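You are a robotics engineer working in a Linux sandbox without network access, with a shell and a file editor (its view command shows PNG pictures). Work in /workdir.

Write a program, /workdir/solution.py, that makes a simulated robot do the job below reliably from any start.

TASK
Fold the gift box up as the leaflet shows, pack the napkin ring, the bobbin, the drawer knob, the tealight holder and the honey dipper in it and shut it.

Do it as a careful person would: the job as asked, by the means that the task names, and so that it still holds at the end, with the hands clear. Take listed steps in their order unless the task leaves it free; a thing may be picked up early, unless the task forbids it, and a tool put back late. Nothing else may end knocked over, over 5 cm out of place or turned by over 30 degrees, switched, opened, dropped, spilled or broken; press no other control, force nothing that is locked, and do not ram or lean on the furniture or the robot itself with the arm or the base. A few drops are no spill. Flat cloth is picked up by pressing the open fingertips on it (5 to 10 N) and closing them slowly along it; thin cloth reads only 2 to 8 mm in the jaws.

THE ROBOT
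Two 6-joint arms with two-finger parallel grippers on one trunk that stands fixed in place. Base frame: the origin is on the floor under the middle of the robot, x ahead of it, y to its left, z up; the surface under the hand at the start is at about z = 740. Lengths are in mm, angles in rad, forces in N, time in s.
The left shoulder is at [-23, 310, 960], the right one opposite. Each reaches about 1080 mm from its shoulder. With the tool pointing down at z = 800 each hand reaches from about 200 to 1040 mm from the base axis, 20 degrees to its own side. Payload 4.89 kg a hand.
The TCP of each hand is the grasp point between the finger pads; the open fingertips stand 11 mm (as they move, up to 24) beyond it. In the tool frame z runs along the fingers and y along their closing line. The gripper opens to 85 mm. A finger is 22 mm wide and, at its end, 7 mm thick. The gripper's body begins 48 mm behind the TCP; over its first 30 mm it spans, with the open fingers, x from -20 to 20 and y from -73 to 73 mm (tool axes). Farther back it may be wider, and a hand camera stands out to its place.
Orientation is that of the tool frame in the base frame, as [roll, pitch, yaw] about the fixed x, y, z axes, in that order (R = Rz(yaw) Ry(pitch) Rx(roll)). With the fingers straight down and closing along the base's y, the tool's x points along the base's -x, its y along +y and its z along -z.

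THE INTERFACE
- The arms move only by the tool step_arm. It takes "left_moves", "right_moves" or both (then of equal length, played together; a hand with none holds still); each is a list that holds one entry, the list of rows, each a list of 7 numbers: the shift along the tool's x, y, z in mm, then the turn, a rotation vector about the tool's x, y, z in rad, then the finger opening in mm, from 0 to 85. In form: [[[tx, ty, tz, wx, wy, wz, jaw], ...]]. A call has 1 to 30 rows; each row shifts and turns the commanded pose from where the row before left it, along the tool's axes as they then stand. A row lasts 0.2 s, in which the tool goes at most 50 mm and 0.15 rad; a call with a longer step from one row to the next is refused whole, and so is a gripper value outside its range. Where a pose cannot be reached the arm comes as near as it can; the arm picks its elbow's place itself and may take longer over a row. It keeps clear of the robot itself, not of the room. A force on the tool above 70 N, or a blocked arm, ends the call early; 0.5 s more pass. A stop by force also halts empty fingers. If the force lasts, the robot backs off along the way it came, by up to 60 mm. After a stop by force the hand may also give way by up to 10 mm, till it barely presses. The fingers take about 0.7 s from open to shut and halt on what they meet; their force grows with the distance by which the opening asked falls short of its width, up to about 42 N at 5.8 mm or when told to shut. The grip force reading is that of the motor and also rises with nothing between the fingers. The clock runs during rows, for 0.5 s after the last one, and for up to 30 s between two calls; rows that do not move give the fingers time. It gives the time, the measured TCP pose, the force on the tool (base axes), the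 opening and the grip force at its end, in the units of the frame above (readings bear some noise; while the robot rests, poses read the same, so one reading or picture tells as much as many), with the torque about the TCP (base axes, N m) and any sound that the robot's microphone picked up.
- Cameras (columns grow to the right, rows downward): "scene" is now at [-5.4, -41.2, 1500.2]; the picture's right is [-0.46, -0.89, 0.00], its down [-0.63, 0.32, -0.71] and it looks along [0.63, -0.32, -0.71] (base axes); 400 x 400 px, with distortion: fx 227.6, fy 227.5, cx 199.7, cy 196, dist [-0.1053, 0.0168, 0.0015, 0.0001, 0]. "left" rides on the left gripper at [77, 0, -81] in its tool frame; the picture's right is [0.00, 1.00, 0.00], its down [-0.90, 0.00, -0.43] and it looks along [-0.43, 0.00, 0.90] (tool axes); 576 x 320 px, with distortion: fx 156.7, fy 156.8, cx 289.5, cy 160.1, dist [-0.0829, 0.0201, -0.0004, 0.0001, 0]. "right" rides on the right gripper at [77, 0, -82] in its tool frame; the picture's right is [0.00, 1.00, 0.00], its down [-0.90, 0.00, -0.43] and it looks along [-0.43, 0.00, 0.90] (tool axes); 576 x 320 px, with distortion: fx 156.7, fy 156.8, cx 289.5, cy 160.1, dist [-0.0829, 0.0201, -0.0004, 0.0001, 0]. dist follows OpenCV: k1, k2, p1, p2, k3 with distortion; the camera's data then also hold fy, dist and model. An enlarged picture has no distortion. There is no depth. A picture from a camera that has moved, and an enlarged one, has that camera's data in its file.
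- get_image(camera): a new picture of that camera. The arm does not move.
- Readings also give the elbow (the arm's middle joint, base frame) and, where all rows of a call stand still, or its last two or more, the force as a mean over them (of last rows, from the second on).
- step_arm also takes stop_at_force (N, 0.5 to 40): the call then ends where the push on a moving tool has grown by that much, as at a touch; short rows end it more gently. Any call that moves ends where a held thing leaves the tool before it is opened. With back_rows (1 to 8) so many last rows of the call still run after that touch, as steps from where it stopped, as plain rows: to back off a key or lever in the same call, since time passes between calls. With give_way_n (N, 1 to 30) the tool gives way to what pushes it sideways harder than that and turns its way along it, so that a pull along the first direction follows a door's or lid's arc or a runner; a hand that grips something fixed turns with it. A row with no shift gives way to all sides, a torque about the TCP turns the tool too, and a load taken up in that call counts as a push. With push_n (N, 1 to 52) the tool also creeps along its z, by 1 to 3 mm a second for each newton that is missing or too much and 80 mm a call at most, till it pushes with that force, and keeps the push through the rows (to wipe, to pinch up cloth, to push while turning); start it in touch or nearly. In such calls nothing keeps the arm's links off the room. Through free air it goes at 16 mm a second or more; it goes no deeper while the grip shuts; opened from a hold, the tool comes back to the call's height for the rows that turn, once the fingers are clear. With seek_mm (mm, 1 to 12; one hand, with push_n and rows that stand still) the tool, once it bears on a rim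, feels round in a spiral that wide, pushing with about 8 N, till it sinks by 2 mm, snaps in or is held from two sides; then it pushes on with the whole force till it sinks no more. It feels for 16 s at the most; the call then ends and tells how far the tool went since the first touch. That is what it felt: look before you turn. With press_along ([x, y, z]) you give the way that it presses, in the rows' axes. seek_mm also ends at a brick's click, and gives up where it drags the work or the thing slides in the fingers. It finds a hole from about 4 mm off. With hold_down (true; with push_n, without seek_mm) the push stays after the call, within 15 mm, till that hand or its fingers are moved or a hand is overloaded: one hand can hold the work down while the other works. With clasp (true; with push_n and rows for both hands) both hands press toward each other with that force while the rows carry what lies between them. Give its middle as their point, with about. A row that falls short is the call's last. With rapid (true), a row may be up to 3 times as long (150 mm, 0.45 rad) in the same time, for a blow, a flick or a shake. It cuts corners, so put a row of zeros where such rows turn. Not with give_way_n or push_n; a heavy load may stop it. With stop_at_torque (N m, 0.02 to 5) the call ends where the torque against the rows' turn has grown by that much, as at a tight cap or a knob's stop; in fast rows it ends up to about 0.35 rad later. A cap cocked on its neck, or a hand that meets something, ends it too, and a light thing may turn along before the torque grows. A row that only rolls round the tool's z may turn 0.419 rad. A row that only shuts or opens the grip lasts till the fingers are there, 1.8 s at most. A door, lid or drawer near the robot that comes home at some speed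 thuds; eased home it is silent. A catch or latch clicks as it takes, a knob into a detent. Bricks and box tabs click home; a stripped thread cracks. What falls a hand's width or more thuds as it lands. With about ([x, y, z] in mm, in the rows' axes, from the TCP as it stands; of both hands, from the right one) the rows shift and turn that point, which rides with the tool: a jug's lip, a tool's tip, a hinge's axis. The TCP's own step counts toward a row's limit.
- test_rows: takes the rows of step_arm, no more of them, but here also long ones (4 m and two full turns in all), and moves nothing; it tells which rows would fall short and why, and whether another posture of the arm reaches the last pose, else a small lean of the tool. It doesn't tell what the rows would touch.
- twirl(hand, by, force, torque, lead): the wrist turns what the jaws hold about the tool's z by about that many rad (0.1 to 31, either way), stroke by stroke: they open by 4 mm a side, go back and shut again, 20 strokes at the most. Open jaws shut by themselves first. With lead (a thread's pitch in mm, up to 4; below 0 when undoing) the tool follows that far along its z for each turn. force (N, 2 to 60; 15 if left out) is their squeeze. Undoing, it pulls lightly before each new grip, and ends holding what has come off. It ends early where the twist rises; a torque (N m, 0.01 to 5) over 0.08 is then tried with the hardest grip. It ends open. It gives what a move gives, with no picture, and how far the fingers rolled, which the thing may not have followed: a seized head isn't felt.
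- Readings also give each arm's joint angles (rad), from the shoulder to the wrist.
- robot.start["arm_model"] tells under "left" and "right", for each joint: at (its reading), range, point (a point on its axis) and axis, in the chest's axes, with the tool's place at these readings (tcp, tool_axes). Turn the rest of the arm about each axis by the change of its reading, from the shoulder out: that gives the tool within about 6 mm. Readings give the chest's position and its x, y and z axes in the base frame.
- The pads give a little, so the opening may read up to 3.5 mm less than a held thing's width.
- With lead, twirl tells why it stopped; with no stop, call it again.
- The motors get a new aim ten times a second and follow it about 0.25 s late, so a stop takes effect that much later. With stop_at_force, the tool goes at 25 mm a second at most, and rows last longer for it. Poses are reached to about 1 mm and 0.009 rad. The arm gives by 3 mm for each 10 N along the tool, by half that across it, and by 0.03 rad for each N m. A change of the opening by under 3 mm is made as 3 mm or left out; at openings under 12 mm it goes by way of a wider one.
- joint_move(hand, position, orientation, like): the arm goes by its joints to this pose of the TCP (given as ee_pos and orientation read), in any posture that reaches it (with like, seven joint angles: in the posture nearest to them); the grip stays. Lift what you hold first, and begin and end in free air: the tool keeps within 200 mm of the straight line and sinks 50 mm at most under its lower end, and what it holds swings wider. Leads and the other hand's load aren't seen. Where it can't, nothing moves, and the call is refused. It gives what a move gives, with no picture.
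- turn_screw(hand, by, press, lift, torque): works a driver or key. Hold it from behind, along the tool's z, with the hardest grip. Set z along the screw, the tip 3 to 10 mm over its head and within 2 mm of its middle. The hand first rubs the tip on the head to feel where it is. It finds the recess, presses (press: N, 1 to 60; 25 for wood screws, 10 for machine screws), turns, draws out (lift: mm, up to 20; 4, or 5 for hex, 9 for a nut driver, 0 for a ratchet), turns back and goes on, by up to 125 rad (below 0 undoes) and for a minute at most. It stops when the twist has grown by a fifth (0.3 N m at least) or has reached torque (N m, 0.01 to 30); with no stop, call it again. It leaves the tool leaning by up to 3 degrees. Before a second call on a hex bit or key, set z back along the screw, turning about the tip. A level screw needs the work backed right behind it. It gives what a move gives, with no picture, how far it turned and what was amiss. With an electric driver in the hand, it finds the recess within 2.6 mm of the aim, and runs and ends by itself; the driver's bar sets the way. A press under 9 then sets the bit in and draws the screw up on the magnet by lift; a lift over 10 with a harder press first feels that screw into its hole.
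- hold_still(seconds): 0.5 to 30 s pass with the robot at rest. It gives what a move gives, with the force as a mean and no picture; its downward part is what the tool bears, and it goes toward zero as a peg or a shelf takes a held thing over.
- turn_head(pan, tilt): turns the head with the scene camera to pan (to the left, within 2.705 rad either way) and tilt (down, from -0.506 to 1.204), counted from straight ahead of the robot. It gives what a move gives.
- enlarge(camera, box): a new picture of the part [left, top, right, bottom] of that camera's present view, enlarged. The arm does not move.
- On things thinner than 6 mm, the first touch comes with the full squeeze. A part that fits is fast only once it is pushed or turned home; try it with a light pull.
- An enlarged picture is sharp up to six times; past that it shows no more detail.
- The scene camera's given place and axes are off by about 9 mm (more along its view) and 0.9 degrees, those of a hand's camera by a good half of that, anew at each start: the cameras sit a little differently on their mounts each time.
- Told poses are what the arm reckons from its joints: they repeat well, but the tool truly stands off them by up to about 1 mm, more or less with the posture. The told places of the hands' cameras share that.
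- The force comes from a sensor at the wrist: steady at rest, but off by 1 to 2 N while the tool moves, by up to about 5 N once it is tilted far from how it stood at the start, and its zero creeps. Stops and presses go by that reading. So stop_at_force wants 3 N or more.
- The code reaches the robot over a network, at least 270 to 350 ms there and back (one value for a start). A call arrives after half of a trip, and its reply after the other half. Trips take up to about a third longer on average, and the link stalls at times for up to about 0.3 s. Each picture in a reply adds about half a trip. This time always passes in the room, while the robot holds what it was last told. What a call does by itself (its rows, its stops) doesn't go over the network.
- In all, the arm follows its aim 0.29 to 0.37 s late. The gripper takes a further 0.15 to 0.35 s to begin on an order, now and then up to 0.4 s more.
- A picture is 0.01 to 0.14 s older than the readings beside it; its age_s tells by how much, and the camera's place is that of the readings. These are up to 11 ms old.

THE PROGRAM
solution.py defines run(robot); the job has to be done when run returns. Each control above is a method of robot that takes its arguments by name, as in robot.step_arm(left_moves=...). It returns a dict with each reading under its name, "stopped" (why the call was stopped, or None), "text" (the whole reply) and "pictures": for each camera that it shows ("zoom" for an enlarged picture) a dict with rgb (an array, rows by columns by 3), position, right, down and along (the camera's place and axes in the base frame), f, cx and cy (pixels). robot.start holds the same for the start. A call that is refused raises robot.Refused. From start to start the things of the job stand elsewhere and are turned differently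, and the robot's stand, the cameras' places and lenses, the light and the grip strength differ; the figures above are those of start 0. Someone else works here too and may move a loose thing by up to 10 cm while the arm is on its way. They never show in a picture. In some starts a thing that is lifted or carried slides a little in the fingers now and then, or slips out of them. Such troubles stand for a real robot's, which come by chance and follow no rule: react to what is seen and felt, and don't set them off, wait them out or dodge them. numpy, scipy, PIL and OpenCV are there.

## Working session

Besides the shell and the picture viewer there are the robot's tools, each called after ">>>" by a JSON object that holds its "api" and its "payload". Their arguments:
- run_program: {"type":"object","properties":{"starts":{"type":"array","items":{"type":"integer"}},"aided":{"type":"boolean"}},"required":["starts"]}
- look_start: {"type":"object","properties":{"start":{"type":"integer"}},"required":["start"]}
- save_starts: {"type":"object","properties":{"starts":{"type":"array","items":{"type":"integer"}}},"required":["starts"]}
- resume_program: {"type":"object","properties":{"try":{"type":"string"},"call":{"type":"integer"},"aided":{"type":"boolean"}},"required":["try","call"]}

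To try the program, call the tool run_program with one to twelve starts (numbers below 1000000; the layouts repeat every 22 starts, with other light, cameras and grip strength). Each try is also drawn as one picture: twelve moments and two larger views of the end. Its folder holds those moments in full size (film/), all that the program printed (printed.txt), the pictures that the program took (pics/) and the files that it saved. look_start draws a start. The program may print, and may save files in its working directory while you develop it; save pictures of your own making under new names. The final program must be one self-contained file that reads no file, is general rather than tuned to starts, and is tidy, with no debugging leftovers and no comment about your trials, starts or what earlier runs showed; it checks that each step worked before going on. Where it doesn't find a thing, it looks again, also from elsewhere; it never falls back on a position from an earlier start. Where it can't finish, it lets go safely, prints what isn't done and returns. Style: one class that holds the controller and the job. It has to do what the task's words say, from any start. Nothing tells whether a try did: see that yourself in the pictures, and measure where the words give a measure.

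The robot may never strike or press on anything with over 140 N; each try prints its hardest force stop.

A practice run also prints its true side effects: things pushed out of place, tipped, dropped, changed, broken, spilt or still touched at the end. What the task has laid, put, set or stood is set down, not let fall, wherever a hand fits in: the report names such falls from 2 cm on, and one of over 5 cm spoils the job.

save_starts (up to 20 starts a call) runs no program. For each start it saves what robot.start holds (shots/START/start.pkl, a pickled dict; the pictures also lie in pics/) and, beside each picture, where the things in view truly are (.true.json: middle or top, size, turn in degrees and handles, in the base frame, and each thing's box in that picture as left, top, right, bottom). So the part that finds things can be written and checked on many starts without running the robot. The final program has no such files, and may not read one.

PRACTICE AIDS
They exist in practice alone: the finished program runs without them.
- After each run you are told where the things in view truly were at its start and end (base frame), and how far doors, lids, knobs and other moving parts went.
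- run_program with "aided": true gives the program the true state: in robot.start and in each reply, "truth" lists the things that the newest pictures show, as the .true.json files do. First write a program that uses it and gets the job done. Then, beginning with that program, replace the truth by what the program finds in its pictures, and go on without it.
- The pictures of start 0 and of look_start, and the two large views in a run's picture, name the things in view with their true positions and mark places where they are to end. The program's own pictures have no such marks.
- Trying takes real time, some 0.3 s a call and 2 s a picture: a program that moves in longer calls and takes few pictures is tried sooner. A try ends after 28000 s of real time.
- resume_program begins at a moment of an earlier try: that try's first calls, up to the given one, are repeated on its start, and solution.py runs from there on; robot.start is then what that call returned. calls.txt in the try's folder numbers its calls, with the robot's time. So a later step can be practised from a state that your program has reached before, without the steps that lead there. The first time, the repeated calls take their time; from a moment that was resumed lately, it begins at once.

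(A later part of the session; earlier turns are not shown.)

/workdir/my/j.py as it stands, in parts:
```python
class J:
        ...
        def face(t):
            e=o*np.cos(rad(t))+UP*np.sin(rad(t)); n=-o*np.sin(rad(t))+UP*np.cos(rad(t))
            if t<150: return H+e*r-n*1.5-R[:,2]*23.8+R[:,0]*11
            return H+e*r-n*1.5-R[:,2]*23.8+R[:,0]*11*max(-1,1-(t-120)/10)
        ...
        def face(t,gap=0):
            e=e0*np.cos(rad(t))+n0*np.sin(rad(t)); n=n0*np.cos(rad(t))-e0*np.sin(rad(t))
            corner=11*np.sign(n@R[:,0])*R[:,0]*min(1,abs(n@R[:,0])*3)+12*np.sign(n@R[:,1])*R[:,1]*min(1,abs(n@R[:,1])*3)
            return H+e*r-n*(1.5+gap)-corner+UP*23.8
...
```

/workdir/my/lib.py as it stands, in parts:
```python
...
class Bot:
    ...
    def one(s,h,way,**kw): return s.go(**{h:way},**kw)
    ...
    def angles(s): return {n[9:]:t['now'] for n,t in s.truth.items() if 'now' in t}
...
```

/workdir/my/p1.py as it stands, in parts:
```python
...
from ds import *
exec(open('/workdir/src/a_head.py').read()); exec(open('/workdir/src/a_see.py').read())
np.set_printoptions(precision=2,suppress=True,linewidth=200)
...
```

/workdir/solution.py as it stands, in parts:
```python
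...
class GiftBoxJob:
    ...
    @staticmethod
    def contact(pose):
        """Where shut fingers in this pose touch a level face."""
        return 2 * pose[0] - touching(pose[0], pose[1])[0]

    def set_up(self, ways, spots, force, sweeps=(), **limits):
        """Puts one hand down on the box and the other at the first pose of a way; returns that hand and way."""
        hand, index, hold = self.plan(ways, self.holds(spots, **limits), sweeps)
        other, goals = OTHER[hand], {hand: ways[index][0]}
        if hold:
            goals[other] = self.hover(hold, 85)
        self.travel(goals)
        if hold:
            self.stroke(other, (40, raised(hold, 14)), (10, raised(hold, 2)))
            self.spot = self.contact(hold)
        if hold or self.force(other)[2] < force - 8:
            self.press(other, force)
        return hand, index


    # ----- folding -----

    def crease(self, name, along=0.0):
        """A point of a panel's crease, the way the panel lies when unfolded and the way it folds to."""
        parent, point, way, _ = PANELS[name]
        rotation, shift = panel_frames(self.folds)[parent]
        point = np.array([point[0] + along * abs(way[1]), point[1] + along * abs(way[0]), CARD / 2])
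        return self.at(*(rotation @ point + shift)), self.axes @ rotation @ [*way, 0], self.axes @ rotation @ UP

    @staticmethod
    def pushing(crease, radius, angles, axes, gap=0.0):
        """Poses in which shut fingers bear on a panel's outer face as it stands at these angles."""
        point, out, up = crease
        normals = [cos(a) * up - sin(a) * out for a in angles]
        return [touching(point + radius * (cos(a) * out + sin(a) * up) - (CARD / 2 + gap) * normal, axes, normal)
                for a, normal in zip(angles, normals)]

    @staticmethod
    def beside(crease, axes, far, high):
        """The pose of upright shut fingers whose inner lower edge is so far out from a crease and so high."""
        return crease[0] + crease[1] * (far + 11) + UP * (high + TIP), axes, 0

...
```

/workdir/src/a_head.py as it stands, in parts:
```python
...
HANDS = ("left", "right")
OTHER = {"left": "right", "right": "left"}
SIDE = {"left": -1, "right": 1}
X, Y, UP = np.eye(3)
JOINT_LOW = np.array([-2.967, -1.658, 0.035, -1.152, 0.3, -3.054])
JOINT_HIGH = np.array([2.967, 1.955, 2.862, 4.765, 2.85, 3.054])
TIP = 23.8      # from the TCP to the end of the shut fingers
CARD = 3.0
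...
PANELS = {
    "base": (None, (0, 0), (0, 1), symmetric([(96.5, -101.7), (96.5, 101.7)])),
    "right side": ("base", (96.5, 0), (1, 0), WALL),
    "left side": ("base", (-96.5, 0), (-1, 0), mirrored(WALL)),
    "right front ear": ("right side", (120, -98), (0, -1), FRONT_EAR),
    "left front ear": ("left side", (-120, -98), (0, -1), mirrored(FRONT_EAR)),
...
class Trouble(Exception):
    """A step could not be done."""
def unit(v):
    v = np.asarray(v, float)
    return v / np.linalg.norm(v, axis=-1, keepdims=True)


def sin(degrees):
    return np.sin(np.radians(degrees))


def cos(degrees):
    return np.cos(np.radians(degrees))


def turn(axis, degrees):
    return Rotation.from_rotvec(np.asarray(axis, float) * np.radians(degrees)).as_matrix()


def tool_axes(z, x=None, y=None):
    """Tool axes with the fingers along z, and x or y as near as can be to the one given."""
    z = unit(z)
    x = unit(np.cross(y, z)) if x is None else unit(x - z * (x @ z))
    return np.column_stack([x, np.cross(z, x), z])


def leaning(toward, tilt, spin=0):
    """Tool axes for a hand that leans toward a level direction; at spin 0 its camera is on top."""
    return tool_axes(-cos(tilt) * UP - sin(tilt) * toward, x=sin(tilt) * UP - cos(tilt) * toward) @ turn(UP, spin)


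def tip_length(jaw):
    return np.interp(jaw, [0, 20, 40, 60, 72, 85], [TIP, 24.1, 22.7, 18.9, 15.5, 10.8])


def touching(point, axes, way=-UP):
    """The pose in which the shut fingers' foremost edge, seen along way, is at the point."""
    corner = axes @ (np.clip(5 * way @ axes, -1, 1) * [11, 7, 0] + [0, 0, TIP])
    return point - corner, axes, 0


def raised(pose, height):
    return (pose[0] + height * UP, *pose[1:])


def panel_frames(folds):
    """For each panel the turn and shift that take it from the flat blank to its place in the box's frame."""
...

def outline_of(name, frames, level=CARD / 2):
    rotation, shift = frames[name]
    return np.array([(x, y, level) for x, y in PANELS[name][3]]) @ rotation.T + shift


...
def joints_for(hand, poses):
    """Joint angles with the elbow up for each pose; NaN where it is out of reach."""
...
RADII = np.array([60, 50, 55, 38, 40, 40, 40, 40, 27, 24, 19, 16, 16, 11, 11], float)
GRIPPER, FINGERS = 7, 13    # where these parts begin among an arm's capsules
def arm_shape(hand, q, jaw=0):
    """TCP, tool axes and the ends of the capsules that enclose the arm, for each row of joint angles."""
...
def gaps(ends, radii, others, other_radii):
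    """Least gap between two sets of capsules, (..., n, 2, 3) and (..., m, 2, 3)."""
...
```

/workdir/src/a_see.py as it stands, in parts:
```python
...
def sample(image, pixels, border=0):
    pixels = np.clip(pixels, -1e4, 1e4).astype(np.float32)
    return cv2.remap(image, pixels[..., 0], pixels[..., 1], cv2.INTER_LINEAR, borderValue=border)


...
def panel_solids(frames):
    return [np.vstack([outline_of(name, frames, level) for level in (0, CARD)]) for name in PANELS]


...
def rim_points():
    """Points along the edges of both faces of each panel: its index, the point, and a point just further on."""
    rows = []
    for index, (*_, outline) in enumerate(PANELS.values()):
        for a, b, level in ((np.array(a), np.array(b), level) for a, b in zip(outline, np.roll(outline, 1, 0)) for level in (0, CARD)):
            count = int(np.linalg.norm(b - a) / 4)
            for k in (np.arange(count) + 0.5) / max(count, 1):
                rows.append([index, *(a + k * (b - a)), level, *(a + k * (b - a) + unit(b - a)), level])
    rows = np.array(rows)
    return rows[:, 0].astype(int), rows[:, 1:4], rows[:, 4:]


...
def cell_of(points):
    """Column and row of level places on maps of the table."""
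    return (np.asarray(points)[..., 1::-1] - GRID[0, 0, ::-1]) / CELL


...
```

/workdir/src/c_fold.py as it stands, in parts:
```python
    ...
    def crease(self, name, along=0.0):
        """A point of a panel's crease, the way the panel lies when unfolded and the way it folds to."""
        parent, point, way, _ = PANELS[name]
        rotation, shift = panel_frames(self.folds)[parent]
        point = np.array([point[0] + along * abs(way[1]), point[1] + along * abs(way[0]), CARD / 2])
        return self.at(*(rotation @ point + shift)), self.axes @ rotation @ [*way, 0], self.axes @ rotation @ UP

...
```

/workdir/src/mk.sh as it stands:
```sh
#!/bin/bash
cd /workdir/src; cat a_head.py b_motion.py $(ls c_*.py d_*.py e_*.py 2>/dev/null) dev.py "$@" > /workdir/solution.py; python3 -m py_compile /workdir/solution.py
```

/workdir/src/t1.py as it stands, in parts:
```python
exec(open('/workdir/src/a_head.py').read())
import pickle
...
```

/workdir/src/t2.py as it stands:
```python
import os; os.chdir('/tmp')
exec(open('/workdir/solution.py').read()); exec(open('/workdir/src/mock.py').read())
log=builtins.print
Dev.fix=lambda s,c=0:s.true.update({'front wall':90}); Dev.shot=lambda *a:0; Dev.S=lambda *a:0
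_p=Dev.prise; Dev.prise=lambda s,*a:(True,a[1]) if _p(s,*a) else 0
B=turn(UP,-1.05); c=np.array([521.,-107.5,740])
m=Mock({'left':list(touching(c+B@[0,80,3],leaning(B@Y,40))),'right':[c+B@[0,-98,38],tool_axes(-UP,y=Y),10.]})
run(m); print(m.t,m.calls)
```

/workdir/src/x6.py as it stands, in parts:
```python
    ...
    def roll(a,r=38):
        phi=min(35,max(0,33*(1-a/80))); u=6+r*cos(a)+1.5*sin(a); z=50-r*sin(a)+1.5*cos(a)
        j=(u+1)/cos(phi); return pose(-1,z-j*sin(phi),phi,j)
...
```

```bash
cd /workdir/src; mkdir -p old; cp a_head.py b_motion.py c_fold.py dev.py mock.py old/; mv x[0-9]*.py t1.py t2.py old/
python3 - <<'E'
s=open('a_head.py').read()
s=s.replace('''def leaning(toward, tilt, spin=0):
    """Tool axes for a hand that leans toward a level direction; at spin 0 its camera is on top."""
    return''','''def leaning(heading, tilt, spin=0):
    """Tool axes for a hand that leans toward a heading; at spin 0 its camera is on top."""
    toward = level(heading)
    return''')
s=s.replace('''def turn(axis, degrees):''','''def level(heading):
    return np.array([cos(heading), sin(heading), 0])


def heading_of(v):
    return np.degrees(np.arctan2(v[1], v[0]))


def wrapped(degrees):
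    return (degrees + 180) % 360 - 180


def turn(axis, degrees):''')
s=s.replace('''def raised(pose, height):
    return (pose[0] + height * UP, *pose[1:])
''','''def contact(pose):
    """Where shut fingers in this pose touch a level face."""
    return 2 * pose[0] - touching(pose[0], pose[1])[0]


def shifted(pose, shift):
    return (pose[0] + shift, *pose[1:])


def hover(pose, height=75):
    """The pose lifted until the fingertips are that high over the table."""
    place, axes, jaw = pose
    tip = place[2] + tip_length(jaw) * axes[2, 2] - 11 * abs(axes[2, 0]) - (7 + jaw / 2) * abs(axes[2, 1])
    return shifted(pose, max(0, height - tip) * UP)


def crease_of(name, folds=None, along=0):
    """A point of a panel's crease, the way the panel lies when unfolded and the way it folds to."""
    parent, point, way, _ = PANELS[name]
    rotation, shift = panel_frames(folds or {})[parent]
    point = np.array([*point + along * np.abs(way[::-1]), CARD / 2])
    return rotation @ point + shift, rotation @ [*way, 0], rotation @ UP


def pushing(crease, radius, angles, axes):
    """Poses in which shut fingers bear on a panel's outer face as it stands at these angles."""
    point, out, up = crease
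    normals = [cos(a) * up - sin(a) * out for a in angles]
    return [touching(point + radius * (cos(a) * out + sin(a) * up) - CARD / 2 * normal, axes, normal)
            for a, normal in zip(angles, normals)]


def beside(crease, axes, far, high):
    """The pose of upright shut fingers whose inner lower edge is so far out from a crease and so high."""
    return crease[0] + crease[1] * (far + 11) + UP * (high + TIP), axes, 0


def between(start, poses, step):
    """The poses with others between them, so that no row is longer than step."""
    path = []
    for pose in poses:
        twist = Rotation.from_matrix(start[1].T @ pose[1]).as_rotvec()
        rows = max(1, int(np.ceil(max(np.linalg.norm(pose[0] - start[0]) / step, np.linalg.norm(twist) / 0.14))))
        for k in np.arange(1, rows + 1) / rows:
            path.append((start[0] + k * (pose[0] - start[0]), start[1] @ Rotation.from_rotvec(k * twist).as_matrix(), pose[2]))
        start = pose
    return path
''')
s=s.replace("def outline_of(name, frames, level=CARD / 2):","def outline_of(name, frames, height=CARD / 2):").replace("(x, y, level) for x, y in PANELS","(x, y, height) for x, y in PANELS")
open('a_head.py','w').write(s)
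s=open('a_see.py').read()
s=s.replace("outline_of(name, frames, level) for level in","outline_of(name, frames, z) for z in").replace("for a, b, level in ((np.array(a), np.array(b), level) for a, b in zip(outline, np.roll(outline, 1, 0)) for level in (0, CARD)):","for (a, b), z in itertools.product(zip(np.array(outline), np.roll(outline, 1, 0)), (0, CARD)):").replace("(b - a)), level, *(a + k * (b - a) + unit(b - a)), level])","(b - a)), z, *(a + k * (b - a) + unit(b - a)), z])")
open('a_see.py','w').write(s)
E
cat > b_motion.py <<'E'


class GiftBoxJob:
    """The controller of both arms, what it knows of the table, and the job."""

    def __init__(self, robot):
        self.robot = robot
        self.reading = robot.start
        self.origin, self.axes = 740 * UP, np.eye(3)
        self.folds = dict.fromkeys(PANELS, 0.0)
        self.aim = {hand: self.base_pose(hand) for hand in HANDS}
        self.holder, self.spot = None, None
        self.mounts = {camera: np.zeros(6) for camera in (*HANDS, "scene")}
        self.edge, self.clutter, self.bare = None, None, None
        self.things, self.packed = [], []

    # ----- readings and moves -----

    def to_base(self, pose):
        return self.origin + self.axes @ pose[0], self.axes @ pose[1], pose[2]

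    def to_box(self, pose):
        return (pose[0] - self.origin) @ self.axes, self.axes.T @ pose[1], pose[2]

    def base_pose(self, hand):
        axes = Rotation.from_euler("xyz", self.reading[hand + "_orientation"]).as_matrix()
        return np.array(self.reading[hand + "_ee_pos"]), axes, float(np.clip(self.reading[hand + "_opening"], 0, 85))

    def pose(self, hand):
        return self.to_box(self.base_pose(hand))

    def aimed(self, hand):
        return self.to_box(self.aim[hand])

    def force(self, hand):
        return self.reading[hand + "_wrist_force"] @ self.axes

    def joints(self, hand, poses=None):
        return joints_for(hand, [self.to_base(pose) for pose in poses or [self.pose(hand)]])

    def resync(self, hand):
        self.aim[hand] = (*self.base_pose(hand)[:2], self.aim[hand][2])

    def call(self, control, **arguments):
        reply = getattr(self.robot, control)(**arguments)
        if "left_ee_pos" in reply:
            self.reading = reply
        self.clicks += reply["text"].count("click")
        return reply

    def play(self, paths, **options):
        """Sends one row for each pose of each hand's path; returns why the robot stopped, if it did."""
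        length = max(map(len, paths.values()))
        paths = {hand: path + path[-1:] * (length - len(path)) for hand, path in paths.items()}
        if self.holder in paths:
            self.holder = None
        first = 0
        while first < length:
            moves = {}
            for hand, path in paths.items():
                rows = []
                for pose in map(self.to_base, path[first:first + 30]):
                    place, axes, _ = self.aim[hand]
                    twist = Rotation.from_matrix(axes.T @ pose[1]).as_rotvec()
                    rows.append([float(v) for v in (*(pose[0] - place) @ axes, *twist, pose[2])])
                    self.aim[hand] = pose
                moves[hand + "_moves"] = [rows]
            reply = self.call("step_arm", **moves, **options)
            stop, short = reply["stopped"], re.search("out of reach|f[ae]ll short", reply["text"])
            if not stop and not short:
                first += 30
                continue
            for hand in paths:
                self.resync(hand)
            if short:
                raise Trouble("a hand could not reach its place")
            if "left the tool" not in stop or options.get("rapid"):
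                return stop
            first += int(re.search(r"row (\d+)", stop)[1]) - 1
            for hand, path in paths.items():
                lead = between(self.aimed(hand), [path[first]], 12)[:-1]
                if lead:
                    self.play({hand: lead})
        return None

    def stroke(self, hand, *legs, **options):
        """Moves a hand along legs, each the longest row and then the poses to go through."""
        path = [self.aimed(hand)]
        for step, *poses in legs:
            path += between(path[-1], poses, step)
        return self.play({hand: path[1:]}, **options)

    # ----- keeping clear -----

    def obstacles(self, *states):
        """Capsules along the edges of the raised panels, as they are and in further states of the folds."""
        ends = [np.zeros((2, 3))]
        for state in ({}, *states):
            frames = panel_frames({**self.folds, **state})
            for name in PANELS:
                corners = outline_of(name, frames)
                if corners[:, 2].max() > 8:
                    corners = corners @ self.axes.T + self.origin
                    ends += list(np.stack([corners, np.roll(corners, 1, 0)], 1))
                    if name == "lid":
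                        ends += [corners[[0, 2]], corners[[1, 3]]]
        return np.unique(np.round(ends), axis=0)

    def room(self, q, ends, obstacles=None):
        """How far each posture stays from joint stops, the arm itself, its stand, the table and what is on it."""
        high = ends[..., 2] - self.origin[2]
        stand = np.maximum(ends[..., 0] - 160, ends[..., 2] - 797) - RADII[:, None]
        rooms = [400 * np.minimum(q - JOINT_LOW, JOINT_HIGH - q).min(1), 100 * q[:, 2] - 10,
                 stand[:, 3:].min((1, 2)), (high - RADII[:, None])[:, :FINGERS - 2].min((1, 2)),
                 gaps(ends[:, 6:11], RADII[6:11], ends[:, [0, 1, 3]], RADII[[0, 1, 3]])]
        if self.clutter is not None:
            away = sample(self.clutter, cell_of(np.nan_to_num(ends)).reshape(len(q), -1, 2), 500).reshape(high.shape)
            rooms.append((np.maximum(0.87 * away + 0.5 * np.maximum(high - 30, 0), high - 330) - RADII[:, None]).min((1, 2)))
        if obstacles is not None:
            rooms.append(gaps(ends[:, GRIPPER:], RADII[GRIPPER:], obstacles, np.full(len(obstacles), 2.0)))
        return np.nan_to_num(np.min(rooms, 0), nan=-99)

    def postures(self, hand, poses, obstacles=None):
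        """Joint angles, shape and room of an arm for each pose."""
        q = self.joints(hand, poses)
        shapes = arm_shape(hand, q, [pose[2] for pose in poses])[2]
        return q, shapes, self.room(q, shapes, obstacles)

    def workable(self, hand, ways, obstacles=None):
        """For each way (a list of poses) that a hand can follow: its index, shapes, room and the travel to its start."""
        found, now = [], self.joints(hand)[0]
        q, shapes, rooms = self.postures(hand, [pose for way in ways for pose in way], obstacles)
        for index, rows in enumerate(np.split(np.arange(len(q)), np.cumsum([len(way) for way in ways])[:-1])):
            if rooms[rows].min() > 0 and np.abs(np.diff(q[rows], axis=0)).max(initial=0) < 2:
                found.append((index, shapes[rows], rooms[rows].min(), np.abs(q[rows[0]] - now).max()))
        return found

    def choose(self, ways, costs=None, hands=HANDS, obstacles=None):
        """The hand and the way of working alone that leave the most room for the least cost and travel."""
        scores = [(min(room, 24) - effort - (0 if costs is None else costs[index]), hand, index)
                  for hand in hands for index, _, room, effort in self.workable(hand, ways, obstacles)]
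        if not scores:
            raise Trouble("neither hand can work there")
        return max(scores)[1:]

    def is_free(self, courses, standing, jaws, obstacles):
        """Whether the hands can follow these courses at the same time while the rest stand as given."""
        length = max(map(len, courses.values()))
        shapes, least = {}, []
        for hand in HANDS:
            q = np.vstack([standing[hand], *courses.get(hand, [])])
            q = np.column_stack([np.interp(np.arange(0, length + 0.1, 1 / 3), range(len(q)), c) for c in q.T])
            shapes[hand] = arm_shape(hand, q, jaws[hand])[2]
            if hand in courses:
                tips = shapes[hand][:, FINGERS:, 0, 2].min(1) - self.origin[2] - 45
                least.append(np.minimum(self.room(q, shapes[hand], obstacles), tips))
        least.append(gaps(shapes["left"], RADII, shapes["right"], RADII))
        return all(room.min() >= min(14, room[0] - 2, room[-1] - 2) for room in least)

    def route(self, hand, standing, goal, jaws, obstacles):
        """A free course for one hand, straight or by way of one other posture."""
        start = standing[hand]
        middle = (start + goal) / 2
        ways = [[start, goal]]
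        for back, pan, blend in itertools.product((0.2, 0.45, 0.8), (0, -0.3, -0.7, 0.3), (middle, start, goal)):
            ways.append([start, np.r_[(middle + [pan, -back, 0.3 * back, -0.7 * back, 0, 0])[:5], blend[5]], goal])
        for way in ways:
            course = joint_course(hand, way)
            if self.is_free({hand: course}, standing, jaws, obstacles):
                return course
        return None

    def resting(self, hand):
        """A pose high on the hand's own side, out of the other hand's way."""
        return self.to_box((np.array([400, -560.0 * SIDE[hand], 1060]), tool_axes(-UP, y=Y), self.aim[hand][2]))

    def travel(self, goals):
        """Takes hands through free air to their goal poses, together where they can."""
        if self.holder in goals:
            self.let_go()
        obstacles = self.obstacles()
        jaws = {hand: max(self.aim[hand][2], goals.get(hand, self.aim[hand])[2]) for hand in HANDS}
        start = {hand: self.joints(hand)[0] for hand in HANDS}
        ends = {hand: self.joints(hand, [pose])[0] for hand, pose in goals.items()}
        if any(np.isnan(q).any() for q in ends.values()):
            raise Trouble("a place is out of reach")
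        stages = [{hand: joint_course(hand, [start[hand], q]) for hand, q in ends.items()}]
        if not self.is_free(stages[0], start, jaws, obstacles) or self.meet({**start, **ends}, jaws):
            orders = [[(hand, ends[hand]) for hand in order] for order in itertools.permutations(ends)]
            for hand in HANDS:
                if hand != self.holder and OTHER[hand] in ends:
                    aside = (hand, self.joints(hand, [self.resting(hand)])[0])
                    orders.append([aside, (OTHER[hand], ends[OTHER[hand]])] + [(hand, ends.get(hand))] * (hand in ends))
            for order in orders:
                standing, stages = dict(start), []
                for hand, q in order:
                    course = self.route(hand, standing, q, jaws, obstacles)
                    standing[hand] = q
                    if course is None or self.meet(standing, jaws):
                        break
                    stages.append({hand: course})
                else:
                    break
            else:
                raise Trouble("there is no free way for the arms")
        for stage in stages:
            paths = {}
            for hand, course in stage.items():
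                tcp, axes, _ = arm_shape(hand, np.vstack([course, course[-1]]))
                paths[hand] = [self.to_box((*pose, goals.get(hand, self.aim[hand])[2])) for pose in zip(tcp, axes)]
            stop = self.play(paths, rapid=True)
            if stop:
                raise Trouble("a move was stopped: " + stop)
            for hand in stage:
                if np.linalg.norm(self.base_pose(hand)[0] - self.aim[hand][0]) > 2:
                    self.resync(hand)

    @staticmethod
    def meet(standing, jaws):
        left, right = (arm_shape(hand, standing[hand], jaws[hand])[2] for hand in HANDS)
        return gaps(left, RADII, right, RADII)[0] < 0

    # ----- one hand holds, the other works -----

    def let_go(self):
        hand = self.holder
        if hand:
            self.resync(hand)
            self.stroke(hand, (30, hover(self.aimed(hand), 85)))
            self.resync(hand)

    def press(self, hand, force):
        along = [float(v) for v in -UP @ self.aim[hand][1]]
        self.play({hand: [self.aimed(hand)] * 3}, push_n=force, hold_down=True, press_along=along)
        self.resync(hand)
        self.holder = hand
        if self.force(hand)[2] < 0.5 * force - 4:
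            raise Trouble("the holding hand found nothing to press on")

    def plan(self, ways, costs, spots, sweeps):
        """Chooses a hand, a way to work (a list of poses) and a new pose for the other hand to hold in, if it needs one."""
        best, obstacles = (0, None), self.obstacles(*sweeps)
        holds = [touching(np.array([*spot, CARD]), axes) for spot in spots for axes in HOLDING]
        for hand in HANDS:
            works, other = self.workable(hand, ways), OTHER[hand]
            if not works:
                continue
            options = list(holds)
            if self.holder == other and np.linalg.norm(self.spot[:2] - spots, axis=1).min() < 12:
                options.append((*self.pose(other)[:2], 0))
            q, shape, room = self.postures(other, options)
            _, above, room_above = self.postures(other, [hover(pose, 85) for pose in options])
            room = np.minimum(room, room_above)
            keep = np.flatnonzero(room > 0)
            if not len(keep):
                continue
            room = np.minimum(room[keep], self.room(q[keep], shape[keep], obstacles) + 8)
            keep, room = keep[room > 0], room[room > 0]
            effort = np.where(keep < len(holds), 3 + np.abs(q[keep] - self.joints(other)).max(1), 0)
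            for index, work, work_room, work_effort in works:
                if not len(keep) or 100 + min(work_room, 24) - work_effort - costs[index] < best[0]:
                    continue
                apart = np.minimum(gaps(shape[keep, None], RADII, work[None], RADII).min(1), gaps(above[keep], RADII, work[:1], RADII))
                least = np.minimum(np.minimum(room, apart - 6), work_room)
                score = np.where(least > 0, 100 + np.minimum(least, 24) - effort - work_effort - costs[index], 0)
                if score.max() > best[0]:
                    k = keep[score.argmax()]
                    best = (score.max(), (hand, index, options[k] if k < len(holds) else None))
                    self.note = least[score.argmax()]
        if best[1] is None:
            raise Trouble("the two hands find no room to work together")
        return best[1]

    def set_up(self, way, options, spots, force, sweeps=(), cost=lambda option: 0):
        """Puts one hand down on the box and the other at the start of way(option); returns that hand and option."""
        ways = [way(option) for option in options]
        for _ in range(4):
            hand, index, hold = self.plan(ways, [cost(option) for option in options], spots, sweeps)
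            other = OTHER[hand]
            self.travel({hand: ways[index][0], **({other: hover(hold, 85)} if hold else {})})
            if not hold or self.locate() < 12:
                break
        else:
            raise Trouble("the box does not stay in its place")
        if hold:
            self.stroke(other, (40, hover(hold, 70), shifted(hold, 14 * UP)), (10, shifted(hold, 2 * UP)))
            self.spot = contact(hold)
        if hold or self.force(other)[2] < force - 8:
            self.press(other, force)
        return hand, options[index]
E
python3 - <<'E'
s=open('/workdir/src/a_head.py').read()
s+='''

def joint_course(hand, stops):
    """Joint angles, row by row, through joint-space stops, easing in and out of each leg."""
    rows = []
    for a, b in zip(stops, stops[1:]):
        tcp, axes, _ = arm_shape(hand, np.linspace(a, b, 9))
        twist = Rotation.from_matrix(axes[:-1].transpose(0, 2, 1) @ axes[1:]).magnitude().max()
        span = 8 * max(np.linalg.norm(np.diff(tcp, axis=0), axis=1).max() / 100, twist / 0.42)
        count = int(np.ceil(max(1.25 * span, np.sqrt(4 * span), 1)))
        speed = np.minimum(1, 5 * np.minimum(np.arange(count) + 0.5, np.arange(count)[::-1] + 0.5) / count)
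        rows += list(a + np.outer(np.cumsum(speed) / speed.sum(), b - a))
    return np.array(rows)


HOLDING = [leaning(*angles) for angles in itertools.product(range(0, 360, 20), (25, 35, 45), (0, 35, -35, 90, -90, 180))]


'''
open('/workdir/src/a_head.py','w').write(s)
s=open('/workdir/src/b_motion.py').read()
s=s.replace("        self.things, self.packed = [], []\n","        self.things, self.packed = [], []\n        self.clicks = 0\n")
open('/workdir/src/b_motion.py','w').write(s)
E
sed -i 's/cat a_head.py b_motion.py/cat a_head.py a_see.py b_motion.py/' mk.sh; cat /workdir/runs/0[45]*_start15/log.txt | grep -B3 -A12 -m1 "click, click" | cut -c1-230 | head -40; grep -h "fold_flat_panel(.right side\|fold_overhanging_panel(.left side\|fold_ear(\|raise_front_wall(\|roll_inner_wall(" old/x*.py | cut -c1-200 | sort | uniq
```

```text
shut     #6 273.8 hold39 R [  -1.6 -100.9   89.6] F [-0.3 -0.2  0.4] j0/19 box [-0.  -0.5] -3.0 0 IW=101 FW=90 WT=78 LS=91 LBE=-44 RS=91 RBE=-45 tab [7.4 1.9]
over     #7 275.2 hold39 R [   0.1 -100.    77.5] F [0.4 0.2 0.5] j0/19 box [-0.  -0.5] -3.0 0 IW=101 FW=90 WT=78 LS=91 LBE=-44 RS=91 RBE=-45 tab [7.4 1.9]
press    #8 277.0 hold39 R [  0.4 -99.6  76.1] F [ 0.7 -0.7  1.3] j0/19 box [-0.  -0.5] -3.0 0 IW=99 FW=90 WT=80 LS=91 LBE=-44 RS=91 RBE=-45 tab [7.5 1.7]
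   ! 278.7 heard: click, click
press    #9 278.7 hold39 R [  0.3 -99.5  75.8] F [ 2.  -0.3  3.6] j0/19 box [-0.  -0.5] -3.0 0 IW=98 FW=90 WT=81 LS=91 LBE=-44 RS=91 RBE=-45 tab [7.5 1.7]
press    #10 280.5 hold38 R [  0.3 -99.5  75.6] F [ 0.6 -1.2  8.8] j0/18 box [-0.  -0.5] -3.0 0 IW=98 FW=90 WT=81 LS=91 LBE=-44 RS=91 RBE=-45 tab [7.5 1.7]
press    #11 282.3 hold38 R [  0.1 -99.2  75.2] F [-0.4 -1.1 13.6] j0/16 box [-0.  -0.5] -3.0 0 IW=98 FW=90 WT=81 LS=91 LBE=-44 RS=91 RBE=-45 tab [7.5 1.6]
press    #12 284.1 hold38 R [  0.2 -98.7  74.8] F [-1.8 -0.9 18.4] j0/17 box [-0.  -0.5] -3.0 0 IW=95 FW=90 WT=84 LS=91 LBE=-44 RS=91 RBE=-45 tab [7.4 1.2]
press    #13 285.9 hold38 R [  0.2 -99.2  74.7] F [-4.1  0.2 21.7] j0/16 box [-0.  -0.5] -3.0 0 IW=93 FW=90 WT=86 LS=91 LBE=-44 RS=91 RBE=-45 tab [7.4 1. ]
press    #14 287.7 hold38 R [  0.3 -98.3  74.4] F [-5.   0.9 27.6] j0/16 box [-0.  -0.5] -3.0 0 IW=90 FW=90 WT=89 LS=91 LBE=-44 RS=91 RBE=-45 tab [7.4 0.6]
press    #15 289.4 hold37 R [  0.4 -98.3  74.3] F [-6.6  0.9 32.1] j0/16 box [-0.  -0.5] -3.0 0 IW=89 FW=90 WT=90 LS=91 LBE=-44 RS=91 RBE=-45 tab [7.5 0.4]
press    #16 291.2 hold40 R [  0.4 -98.2  74.2] F [-7.8  0.8 37.4] j0/16 box [-0.  -0.5] -3.0 0 IW=87 FW=90 WT=92 LS=91 LBE=-44 RS=91 RBE=-45 tab [7.5 0.3]
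press    #17 293.0 hold40 R [  0.5 -98.1  74. ] F [-8.5  0.  42.2] j0/16 box [-0.  -0.5] -3.0 0 IW=86 FW=90 WT=94 LS=91 LBE=-44 RS=91 RBE=-45 tab [7.4 0. ]
off      #18 295.2 hold41 R [ -0.1 -99.7  87.7] F [1.2 0.9 0.5] j0/19 box [-0.  -0.5] -3.0 0 IW=86 FW=89 WT=94 LS=91 LBE=-44 RS=91 RBE=-45 tab [7.4 0.2]
plan left 0 spot [-20. -30.   3.] az 180 tilt 25 room 27 cpu 1.39
   travel left right 8.1s [-0.1  0.8 -1.5] [ 0.6  0.  -0.1]
    s.fold_ear('right back ear',165,base); s.fold_ear('left back ear',165,base)
    s.fold_ear('right front ear',172,back,2); s.fix(); s.fold_ear('left front ear',172,back,2); s.fix()
    s.fold_ear('right front ear',172,back,2); s.fold_ear('left front ear',172,back,2); s.fix()
    s.fold_flat_panel('right side',48.5,38,176,base,25); s.fix()
    s.fold_overhanging_panel('left side',48.5,38,175,base,25); s.fix()
    s.raise_front_wall(back)
    s.roll_inner_wall(back)
```

```bash
cd /workdir/src; grep -h "base=\|back=" old/x*.py | cut -c1-200 | sort | uniq; cat old/x11.py; for d in $(grep -l "squeeze" ../runs/0*_start15/log.txt | tail -1); do echo $d; cut -c1-200 $d | tail -24; done; d=$(grep -l "psi140" ../runs/0*_start15/log.txt | tail -1); echo $d; grep -A12 "^up " $d | cut -c1-200
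```

```text
        def pinch(name, spin, angle, jaw, back=0):
    back=[(x,y,3) for x in (-20,0,20) for y in (0,30,60)]
    back=[(x,y,3) for x in (-20,0,20) for y in (20,50,80)]
    base=[(0,0,3),(0,-20,3),(-30,0,3),(30,0,3)]
    base=[(x,y,3) for x in (-20,0,20) for y in (-80,-40,40,80)]
    base=[(x,y,3) for x in (-20,0,20) for y in (0,-30)]
def run(robot):
    s=Dev(robot); s.edge=(X,410.); s.fix(); s.holder='right'; s.spot=s.at(0,-80,3)
    for k in HANDS: s.aim[k]=(*s.aim[k][:2],0)
    back=[(x,y,3) for x in (-20,0,20) for y in (0,30,60)]
    s.fold_ear('right front ear',172,back,2); s.fix(); s.fold_ear('left front ear',172,back,2); s.fix()
    back=[(x,y,3) for x in (-20,0,20) for y in (20,50,80)]
    s.raise_front_wall(back)
    s.roll_inner_wall(back)
../runs/044_start15/log.txt
psi65    #37 220.2 hold40 R [ -0.3 -74.1  93.1] F [0.4 0.7 5.5] j0/16 box [0.6 1.8] -3.0 0 FW=91 WT=30 IW=39 LS=92 RFE=96 LFE=97 RS=92 LBE=-44 RBE=-45 tab [49.8 72.1]
psi85    #38 221.8 hold39 R [ -0.  -71.3  79.2] F [-0.2  2.5  6.6] j0/15 box [0.6 1.8] -3.0 0 FW=91 WT=48 IW=42 LS=92 RFE=96 LFE=97 RS=92 LBE=-44 RBE=-45 tab [54.3 53.6]
psi95    #39 222.9 hold40 R [ -0.2 -69.7  74.9] F [-1.   0.8  8.7] j0/17 box [0.6 1.8] -3.0 0 FW=91 WT=63 IW=39 LS=92 RFE=96 LFE=97 RS=92 LBE=-44 RBE=-45 tab [54.2 41.6]
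psi110   #40 224.2 hold39 R [ -0.3 -70.1  72. ] F [-1.2 -0.7 14.7] j0/16 box [0.6 1.8] -3.0 0 FW=90 WT=68 IW=45 LS=92 RFE=96 LFE=97 RS=92 LBE=-44 RBE=-45 tab [51.4 32.4]
psi125   #41 225.3 hold40 R [  0.2 -71.3  63.3] F [0.3 2.8 7.2] j0/17 box [0.6 1.8] -3.0 0 FW=88 WT=93 IW=41 LS=92 RFE=96 LFE=91 RS=92 LBE=-44 RBE=-45 tab [41.1 16.4]
psi140   #42 226.5 hold39 R [  0.3 -73.3  59. ] F [0.1 6.4 8.9] j0/16 box [0.6 1.8] -3.0 0 FW=88 WT=98 IW=50 LS=92 RFE=96 LFE=90 RS=92 LBE=-44 RBE=-45 tab [32.1  7.6]
dwelt    #43 232.3 hold39 R [  0.4 -73.5  58.2] F [0.3 5.9 7.2] j0/16 box [1.7 0.8] -3.0 0 FW=88 WT=98 IW=52 LS=92 RFE=96 LFE=90 RS=92 LBE=-44 RBE=-45 tab [30.9  6.9]
off      #44 235.5 hold39 R [  -0.5 -142.7  139.8] F [-0.2  0.6 -0.6] j0/21 box [1.7 0.8] -3.0 0 FW=52 WT=57 IW=28 LS=92 RFE=96 LFE=90 RS=92 LBE=-44 RBE=-45 tab [ 7.7 78.9]
plan right 0 keep room 32 cpu 0.55
   travel right 3.0s [-0.2  0.2 -0.3]
wall     #46 241.7 hold39 R [ -0.5 -77.   74.5] F [ 0.1 -1.1 -1. ] j85/1 box [1.7 0.8] -3.0 0 FW=87 WT=57 IW=28 LS=92 RFE=96 LFE=90 RS=92 LBE=-44 RBE=-45 tab [51.2 60.1]
on       #47 244.7 hold40 R [ -0.4 -95.3  62.6] F [ 0.7 -1.   1.7] j54/1 box [1.7 0.8] -3.0 0 FW=85 WT=57 IW=28 LS=91 RFE=96 LFE=96 RS=91 LBE=-44 RBE=-45 tab [49.4 61.6]
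roll105  #48 247.0 hold39 R [ -0.2 -89.7  50.2] F [ 0.6 -0.3  1.7] j49/1 box [1.7 0.8] -3.0 0 FW=87 WT=75 IW=33 LS=91 RFE=96 LFE=96 RS=91 LBE=-44 RBE=-45 tab [51.1 38.6]
roll135  #49 248.6 hold39 R [ -0.5 -89.3  42.2] F [ 0.5 -0.1  2.9] j38/1 box [1.7 0.8] -3.0 0 FW=88 WT=92 IW=40 LS=91 RFE=96 LFE=92 RS=91 LBE=-44 RBE=-45 tab [42.1 17.7]
roll155  #50 250.6 hold39 R [ -0.4 -91.1  38.5] F [ 0.5 -0.3  5.1] j27/2 box [1.7 0.8] -3.0 0 FW=88 WT=92 IW=60 LS=91 RFE=96 LFE=90 RS=91 LBE=-44 RBE=-45 tab [29.6  6.9]
   ! 252.4 stopped in row 1 (right hand): the held thing left the tool; the commanded pose is now the measured one
roll162  #52 253.6 hold39 R [ -0.5 -92.2  36.2] F [ 1.2  4.2 -0.8] j23/5 box [1.7 0.8] -3.0 0 FW=89 WT=97 IW=62 LS=91 RFE=96 LFE=90 RS=91 LBE=-44 RBE=-45 tab [24.3  3.6]
roll170  #53 255.4 hold39 R [ -0.4 -91.6  36.7] F [-0.7  9.6  4.6] j23/19 box [1.7 0.8] -3.0 0 FW=89 WT=96 IW=63 LS=91 RFE=96 LFE=90 RS=91 LBE=-44 RBE=-45 tab [23.9  3.5]
squeeze  #54 257.9 hold38 R [ -0.2 -93.5  37.1] F [-1.9 13.6 11.5] j20/23 box [1.7 0.8] -3.0 0 FW=89 WT=85 IW=79 LS=91 RFE=96 LFE=90 RS=91 LBE=-44 RBE=-45 tab [19.8  3.3]
out      #55 259.8 hold38 R [ -0.1 -95.5  37. ] F [-2.  23.  11.1] j18/18 box [ 1.7 -0.2] -3.0 0 FW=89 WT=80 IW=88 LS=91 RFE=96 LFE=90 RS=91 LBE=-44 RBE=-45 tab [17.2  3.3]
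in       #56 261.5 hold38 R [  0.  -95.6  37.1] F [-2.1  9.8 11.8] j17/17 box [ 1.7 -0.2] -3.0 0 FW=89 WT=79 IW=90 LS=91 RFE=96 LFE=90 RS=91 LBE=-44 RBE=-45 tab [16.6  3.3]
down     #57 263.0 hold40 R [  0.1 -95.6  36.7] F [-4.4  8.2 23.9] j17/17 box [ 1.7 -0.2] -3.0 0 FW=89 WT=78 IW=90 LS=91 RFE=96 LFE=90 RS=91 LBE=-44 RBE=-45 tab [16.3  3.2]
open     #58 265.0 hold41 R [ -0.5 -98.   32.3] F [-0.6  2.6 -0.1] j31/1 box [ 1.7 -0.2] -3.0 0 FW=88 WT=78 IW=86 LS=91 RFE=96 LFE=90 RS=91 LBE=-44 RBE=-45 tab [19.8  4.3]
off      #59 266.6 hold41 R [  0.2 -98.7 112.1] F [ 0.9  0.7 -1.5] j30/0 box [ 1.7 -0.2] -3.0 0 FW=52 WT=57 IW=51 LS=91 RFE=96 LFE=89 RS=91 LBE=-44 RBE=-45 tab [18.4 62.5]
../runs/044_start15/log.txt
up       #34 215.9 hold40 R [  -0.2 -100.6  112.1] F [ 1.4 -1.3  0.7] j0/16 box [0.6 1.8] -3.0 0 FW=85 WT=8 IW=23 LS=92 RFE=96 LFE=97 RS=92 LBE=-44 RBE=-45 tab [17.6 99.5]
psi35    #35 217.5 hold40 R [ -0.4 -88.1 109.2] F [-0.5 -2.4  0.8] j0/16 box [0.6 1.8] -3.0 0 FW=91 WT=11 IW=26 LS=92 RFE=96 LFE=97 RS=92 LBE=-44 RBE=-45 tab [32.1 94.3]
psi50    #36 218.9 hold40 R [ -0.4 -79.6 101.7] F [ 0.2 -2.2  3.4] j0/16 box [0.6 1.8] -3.0 0 FW=91 WT=19 IW=34 LS=92 RFE=96 LFE=97 RS=92 LBE=-44 RBE=-45 tab [42.7 83.9]
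psi65    #37 220.2 hold40 R [ -0.3 -74.1  93.1] F [0.4 0.7 5.5] j0/16 box [0.6 1.8] -3.0 0 FW=91 WT=30 IW=39 LS=92 RFE=96 LFE=97 RS=92 LBE=-44 RBE=-45 tab [49.8 72.1]
psi85    #38 221.8 hold39 R [ -0.  -71.3  79.2] F [-0.2  2.5  6.6] j0/15 box [0.6 1.8] -3.0 0 FW=91 WT=48 IW=42 LS=92 RFE=96 LFE=97 RS=92 LBE=-44 RBE=-45 tab [54.3 53.6]
psi95    #39 222.9 hold40 R [ -0.2 -69.7  74.9] F [-1.   0.8  8.7] j0/17 box [0.6 1.8] -3.0 0 FW=91 WT=63 IW=39 LS=92 RFE=96 LFE=97 RS=92 LBE=-44 RBE=-45 tab [54.2 41.6]
psi110   #40 224.2 hold39 R [ -0.3 -70.1  72. ] F [-1.2 -0.7 14.7] j0/16 box [0.6 1.8] -3.0 0 FW=90 WT=68 IW=45 LS=92 RFE=96 LFE=97 RS=92 LBE=-44 RBE=-45 tab [51.4 32.4]
psi125   #41 225.3 hold40 R [  0.2 -71.3  63.3] F [0.3 2.8 7.2] j0/17 box [0.6 1.8] -3.0 0 FW=88 WT=93 IW=41 LS=92 RFE=96 LFE=91 RS=92 LBE=-44 RBE=-45 tab [41.1 16.4]
psi140   #42 226.5 hold39 R [  0.3 -73.3  59. ] F [0.1 6.4 8.9] j0/16 box [0.6 1.8] -3.0 0 FW=88 WT=98 IW=50 LS=92 RFE=96 LFE=90 RS=92 LBE=-44 RBE=-45 tab [32.1  7.6]
dwelt    #43 232.3 hold39 R [  0.4 -73.5  58.2] F [0.3 5.9 7.2] j0/16 box [1.7 0.8] -3.0 0 FW=88 WT=98 IW=52 LS=92 RFE=96 LFE=90 RS=92 LBE=-44 RBE=-45 tab [30.9  6.9]
off      #44 235.5 hold39 R [  -0.5 -142.7  139.8] F [-0.2  0.6 -0.6] j0/21 box [1.7 0.8] -3.0 0 FW=52 WT=57 IW=28 LS=92 RFE=96 LFE=90 RS=92 LBE=-44 RBE=-45 tab [ 7.7 78.9]
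plan right 0 keep room 32 cpu 0.55
   travel right 3.0s [-0.2  0.2 -0.3]
```

```bash
cd /workdir/runs; for r in 045 046 047 048; do echo "## $r"; cut -c1-190 ${r}_start15/log.txt | sed 's/LS=.*tab/tab/' | head -12; ls ${r}_start15 | tr '\n' ' '; done; head -3 047_start15/calls.txt | cut -c1-200
```

```text
## 045
start    #1 257.9 hold38 R [ -1.1 -94.2  36.9] F [-2.  13.6 11.5] j20/23 box [0.  0.3] -3.0 0 IW=79 FW=89 WT=85 LFE=90 RFE=90 tab [19.7  3.3]
k0       #2 261.3 hold39 R [ -0.9 -98.9  37.4] F [0.4 9.2 3.2] j10/14 box [ 0.1 -0.7] -3.0 0 IW=109 FW=90 WT=71 LFE=90 RFE=90 tab [6.2 2.7]
k1       #3 263.5 hold39 R [ -1.1 -99.7  37.4] F [ 1.8 16.4 -5.6] j10/24 box [ 0.1 -0.7] -3.0 0 IW=109 FW=90 WT=71 LFE=90 RFE=90 tab [6.2 2.6]
k2       #4 265.6 hold38 R [  -1.3 -101.7   37.5] F [ 0.2 21.7 -4.9] j10/25 box [ 0.2 -2.7] -3.0 0 IW=109 FW=90 WT=71 LFE=90 RFE=90 tab [6.3 2.6]
k3       #5 267.3 hold37 R [  -1.3 -102.2   37.5] F [-0.1 22.4 -4.2] j10/25 box [ 0.3 -3.7] -3.0 0 IW=109 FW=90 WT=72 LFE=90 RFE=90 tab [6.2 2.6]
k4       #6 269.1 hold40 R [  -1.7 -103.4   37.5] F [-0.2 23.5 -5.7] j10/25 box [-0.7 -4.7] -4.0 0 IW=109 FW=90 WT=72 LFE=90 RFE=90 tab [6.2 2.6]
k5       #7 270.8 hold40 R [  -1.8 -103.8   37.6] F [ 0.4 24.5 -9.4] j10/25 box [-0.7 -4.7] -4.0 0 IW=109 FW=90 WT=72 LFE=90 RFE=90 tab [6.2 2.6]
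k6       #8 272.6 hold40 R [  -1.6 -103.9   37.7] F [-0.1 23.9 -7.5] j10/25 box [-0.7 -4.7] -4.0 0 IW=108 FW=90 WT=72 LFE=90 RFE=90 tab [6.2 2.6]
k7       #9 274.4 hold40 R [  -1.5 -104.1   37.7] F [-1.2 24.3 -5.1] j10/25 box [-0.6 -5.7] -4.0 0 IW=108 FW=90 WT=72 LFE=90 RFE=90 tab [6.2 2.6]
k8       #10 276.2 hold39 R [  -1.5 -104.4   37.7] F [-0.3 26.8 -5.7] j10/25 box [-0.6 -5.7] -4.0 0 IW=108 FW=90 WT=73 LFE=90 RFE=90 tab [6.2 2.5]
k9       #11 278.0 hold39 R [  -1.7 -104.5   37.6] F [-0.6 24.2 -3.5] j10/25 box [-0.6 -5.7] -4.0 0 IW=107 FW=90 WT=73 LFE=90 RFE=90 tab [6.2 2.5]
k10      #12 279.7 hold40 R [  -1.7 -104.6   37.7] F [-0.1 24.2 -5.8] j10/26 box [-0.6 -5.7] -4.0 0 IW=107 FW=90 WT=73 LFE=90 RFE=90 tab [6.2 2.4]
calls.txt film film.png log.txt pics printed.txt solution.py ## 046
start    #1 261.3 hold39 R [ -1.3 -98.9  37.5] F [0.4 9.2 3.2] j10/14 box [-0.  -0.5] -3.0 0 IW=109 FW=90 WT=71 tab [6.2 2.7]
down     #2 263.9 hold38 R [ -1.2 -99.   37.3] F [-0.9  9.7 12. ] j9/25 box [-0.  -0.5] -3.0 0 IW=108 FW=90 WT=72 tab [6.2 2.6]
down     #3 265.8 hold38 R [ -1.2 -99.   37. ] F [-4.   5.6 19.3] j10/24 box [-0.  -0.5] -3.0 0 IW=106 FW=90 WT=75 tab [6.2 2.3]
open     #4 269.0 hold38 R [ -1.1 -99.4  36.5] F [1.6 0.1 0.8] j30/0 box [-0.  -0.5] -3.0 0 IW=102 FW=90 WT=77 tab [7.5 2. ]
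up       #5 271.2 hold39 R [  -1.2 -102.    89.3] F [-0.1  0.4  0.5] j30/0 box [-0.  -0.5] -3.0 0 IW=101 FW=90 WT=78 tab [7.4 2. ]
shut     #6 273.8 hold39 R [  -1.6 -100.9   89.6] F [-0.3 -0.2  0.4] j0/19 box [-0.  -0.5] -3.0 0 IW=101 FW=90 WT=78 tab [7.4 1.9]
over     #7 275.2 hold39 R [   0.1 -100.    77.5] F [0.4 0.2 0.5] j0/19 box [-0.  -0.5] -3.0 0 IW=101 FW=90 WT=78 tab [7.4 1.9]
press    #8 277.0 hold39 R [  0.4 -99.6  76.1] F [ 0.7 -0.7  1.3] j0/19 box [-0.  -0.5] -3.0 0 IW=99 FW=90 WT=80 tab [7.5 1.7]
   ! 278.7 heard: click, click
press    #9 278.7 hold39 R [  0.3 -99.5  75.8] F [ 2.  -0.3  3.6] j0/19 box [-0.  -0.5] -3.0 0 IW=98 FW=90 WT=81 tab [7.5 1.7]
press    #10 280.5 hold38 R [  0.3 -99.5  75.6] F [ 0.6 -1.2  8.8] j0/18 box [-0.  -0.5] -3.0 0 IW=98 FW=90 WT=81 tab [7.5 1.7]
press    #11 282.3 hold38 R [  0.1 -99.2  75.2] F [-0.4 -1.1 13.6] j0/16 box [-0.  -0.5] -3.0 0 IW=98 FW=90 WT=81 tab [7.5 1.6]
calls.txt film film.png log.txt pics printed.txt solution.py ## 047
plan left 0 spot [-20. -30.   3.] az 180 tilt 25 room 27 cpu 1.39
   travel left right 8.1s [-0.1  0.8 -1.5] [ 0.6  0.  -0.1]
top      #8 313.8 L [76.7 62.3 41.2] F [-4.9  1.5  0.9] j0/19 hold25 box [-1.3  0.5] -3.0 0 WT=94 FW=89 IW=86 tab [7.5 0.2]
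back     #9 316.7 L [ 73.2 130.3 100.4] F [ 0.5  0.7 -0.7] j0/18 hold24 box [-1.3  0.5] -3.0 0 WT=94 FW=89 IW=86 tab [7.5 0.2]
plan left 1 spot [ 20. -30.   3.] az 360 tilt 25 room 26 cpu 1.43
   travel left right 7.7s [0.7 0.5 0.3] [ 0.3  0.8 -0.1]
top      #15 333.2 L [-78.   61.9  42.1] F [1.1 0.2 0.1] j0/19 hold24 box [-1.3  0.5] -3.0 0 WT=94 FW=89 IW=86 tab [7.5 0.2]
back     #16 337.0 L [-72.3 130.2  99.7] F [ 0.5  1.  -0.9] j0/19 hold24 box [-1.3  0.5] -3.0 0 WT=94 FW=89 IW=86 tab [7.5 0.2]
plan left 1 spot [-50. 250.   3.] az 160 tilt 45 room 24 cpu 0.53
   travel left right 8.0s [ 0.1  1.1 -1.7] [ 0.2  0.6 -0.9]
floor -2.7 #24 352.8 L [148.2 250.5  23.8] F [ 0.6 -0.3  1.1] j0/19 hold49 box [ 0.  -0.2] -3.0 0 WT=94 FW=89 IW=86 tab [7.5 0.2]
push0    #25 354.8 L [140.4 250.3  25.3] F [24.8 -2.   0.6] j0/16 hold50 box [-1.   0.7] -3.0 0 WT=94 FW=89 IW=86 tab [7.5 0.2]
calls.txt film film.png log.txt pics printed.txt solution.py ## 048
plan left 0 spot [ 20. -40.   3.] az 280 tilt 25 room 27 cpu 1.19
   travel left right 4.7s [1.1 1.1 0. ] [-0.7 -1.3 -2. ]
push     #5 434.3 L [  1.1 353.8  27.7] F [0.6 5.6 0.7] j0/16 hold36 box [-0.5  0. ] -3.0 0 flap=99 WT=94 IW=86 FW=89 RS=90 LFE=90 tab [7.5 0.2]
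a10      #6 436.2 L [  1.  350.3  63.8] F [1.2 6.1 0.5] j0/16 hold35 box [-0.5  0. ] -3.0 0 flap=99 WT=94 IW=86 FW=89 RS=90 LFE=90 tab [7.5 0.2]
a30      #7 438.7 L [  0.4 321.3 139.6] F [1.6 5.7 2.2] j0/16 hold35 box [-0.5  0. ] -3.0 0 flap=100 WT=94 IW=86 FW=89 RS=90 LFE=90 tab [7.5 0.2]
a54      #8 442.1 L [  0.8 252.4 209.1] F [ 1.3  0.4 -0.2] j0/19 hold36 box [-0.5  0. ] -3.0 0 flap=100 WT=94 IW=86 FW=89 RS=90 LFE=90 tab [7.5 0.2]
a70      #9 443.9 L [  0.7 191.  239.3] F [ 0.3  0.9 -0.4] j0/19 hold35 box [-0.5  0. ] -3.0 0 flap=100 WT=94 IW=86 FW=89 RS=90 LFE=90 tab [7.5 0.2]
a90      #10 445.7 L [  0.9 113.8 253.4] F [0.8 1.1 0. ] j0/19 hold36 box [-0.5  0. ] -3.0 0 flap=100 WT=94 IW=86 FW=89 RS=90 LFE=90 tab [7.5 0.2]
l10      #11 447.1 L [  0.7  82.5 249.7] F [ 0.6 -0.1 -0.1] j0/19 hold35 box [-0.5  0. ] -3.0 0 flap=100 WT=94 IW=86 FW=89 RS=90 LFE=90 tab [7.5 0.2]
l20      #12 448.5 L [  1.   51.8 242.2] F [ 0.1  0.3 -0.3] j0/19 hold35 box [-0.5  0. ] -3.0 0 flap=100 WT=94 IW=86 FW=89 RS=90 LFE=90 tab [7.5 0.2]
off      #13 451.3 hold35 box [-0.5  0. ] -3.0 0 flap=100 WT=94 IW=86 FW=89 RS=90 LFE=90 tab [7.5 0.2]
   travel left right 3.6s [0.3 0.6 0. ] [0.  0.4 0.2]
calls.txt film film.png log.txt pics printed.txt solution.py 1 0.2 s get_image
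2 2.4 s step_arm
3 4.1 s step_arm
```

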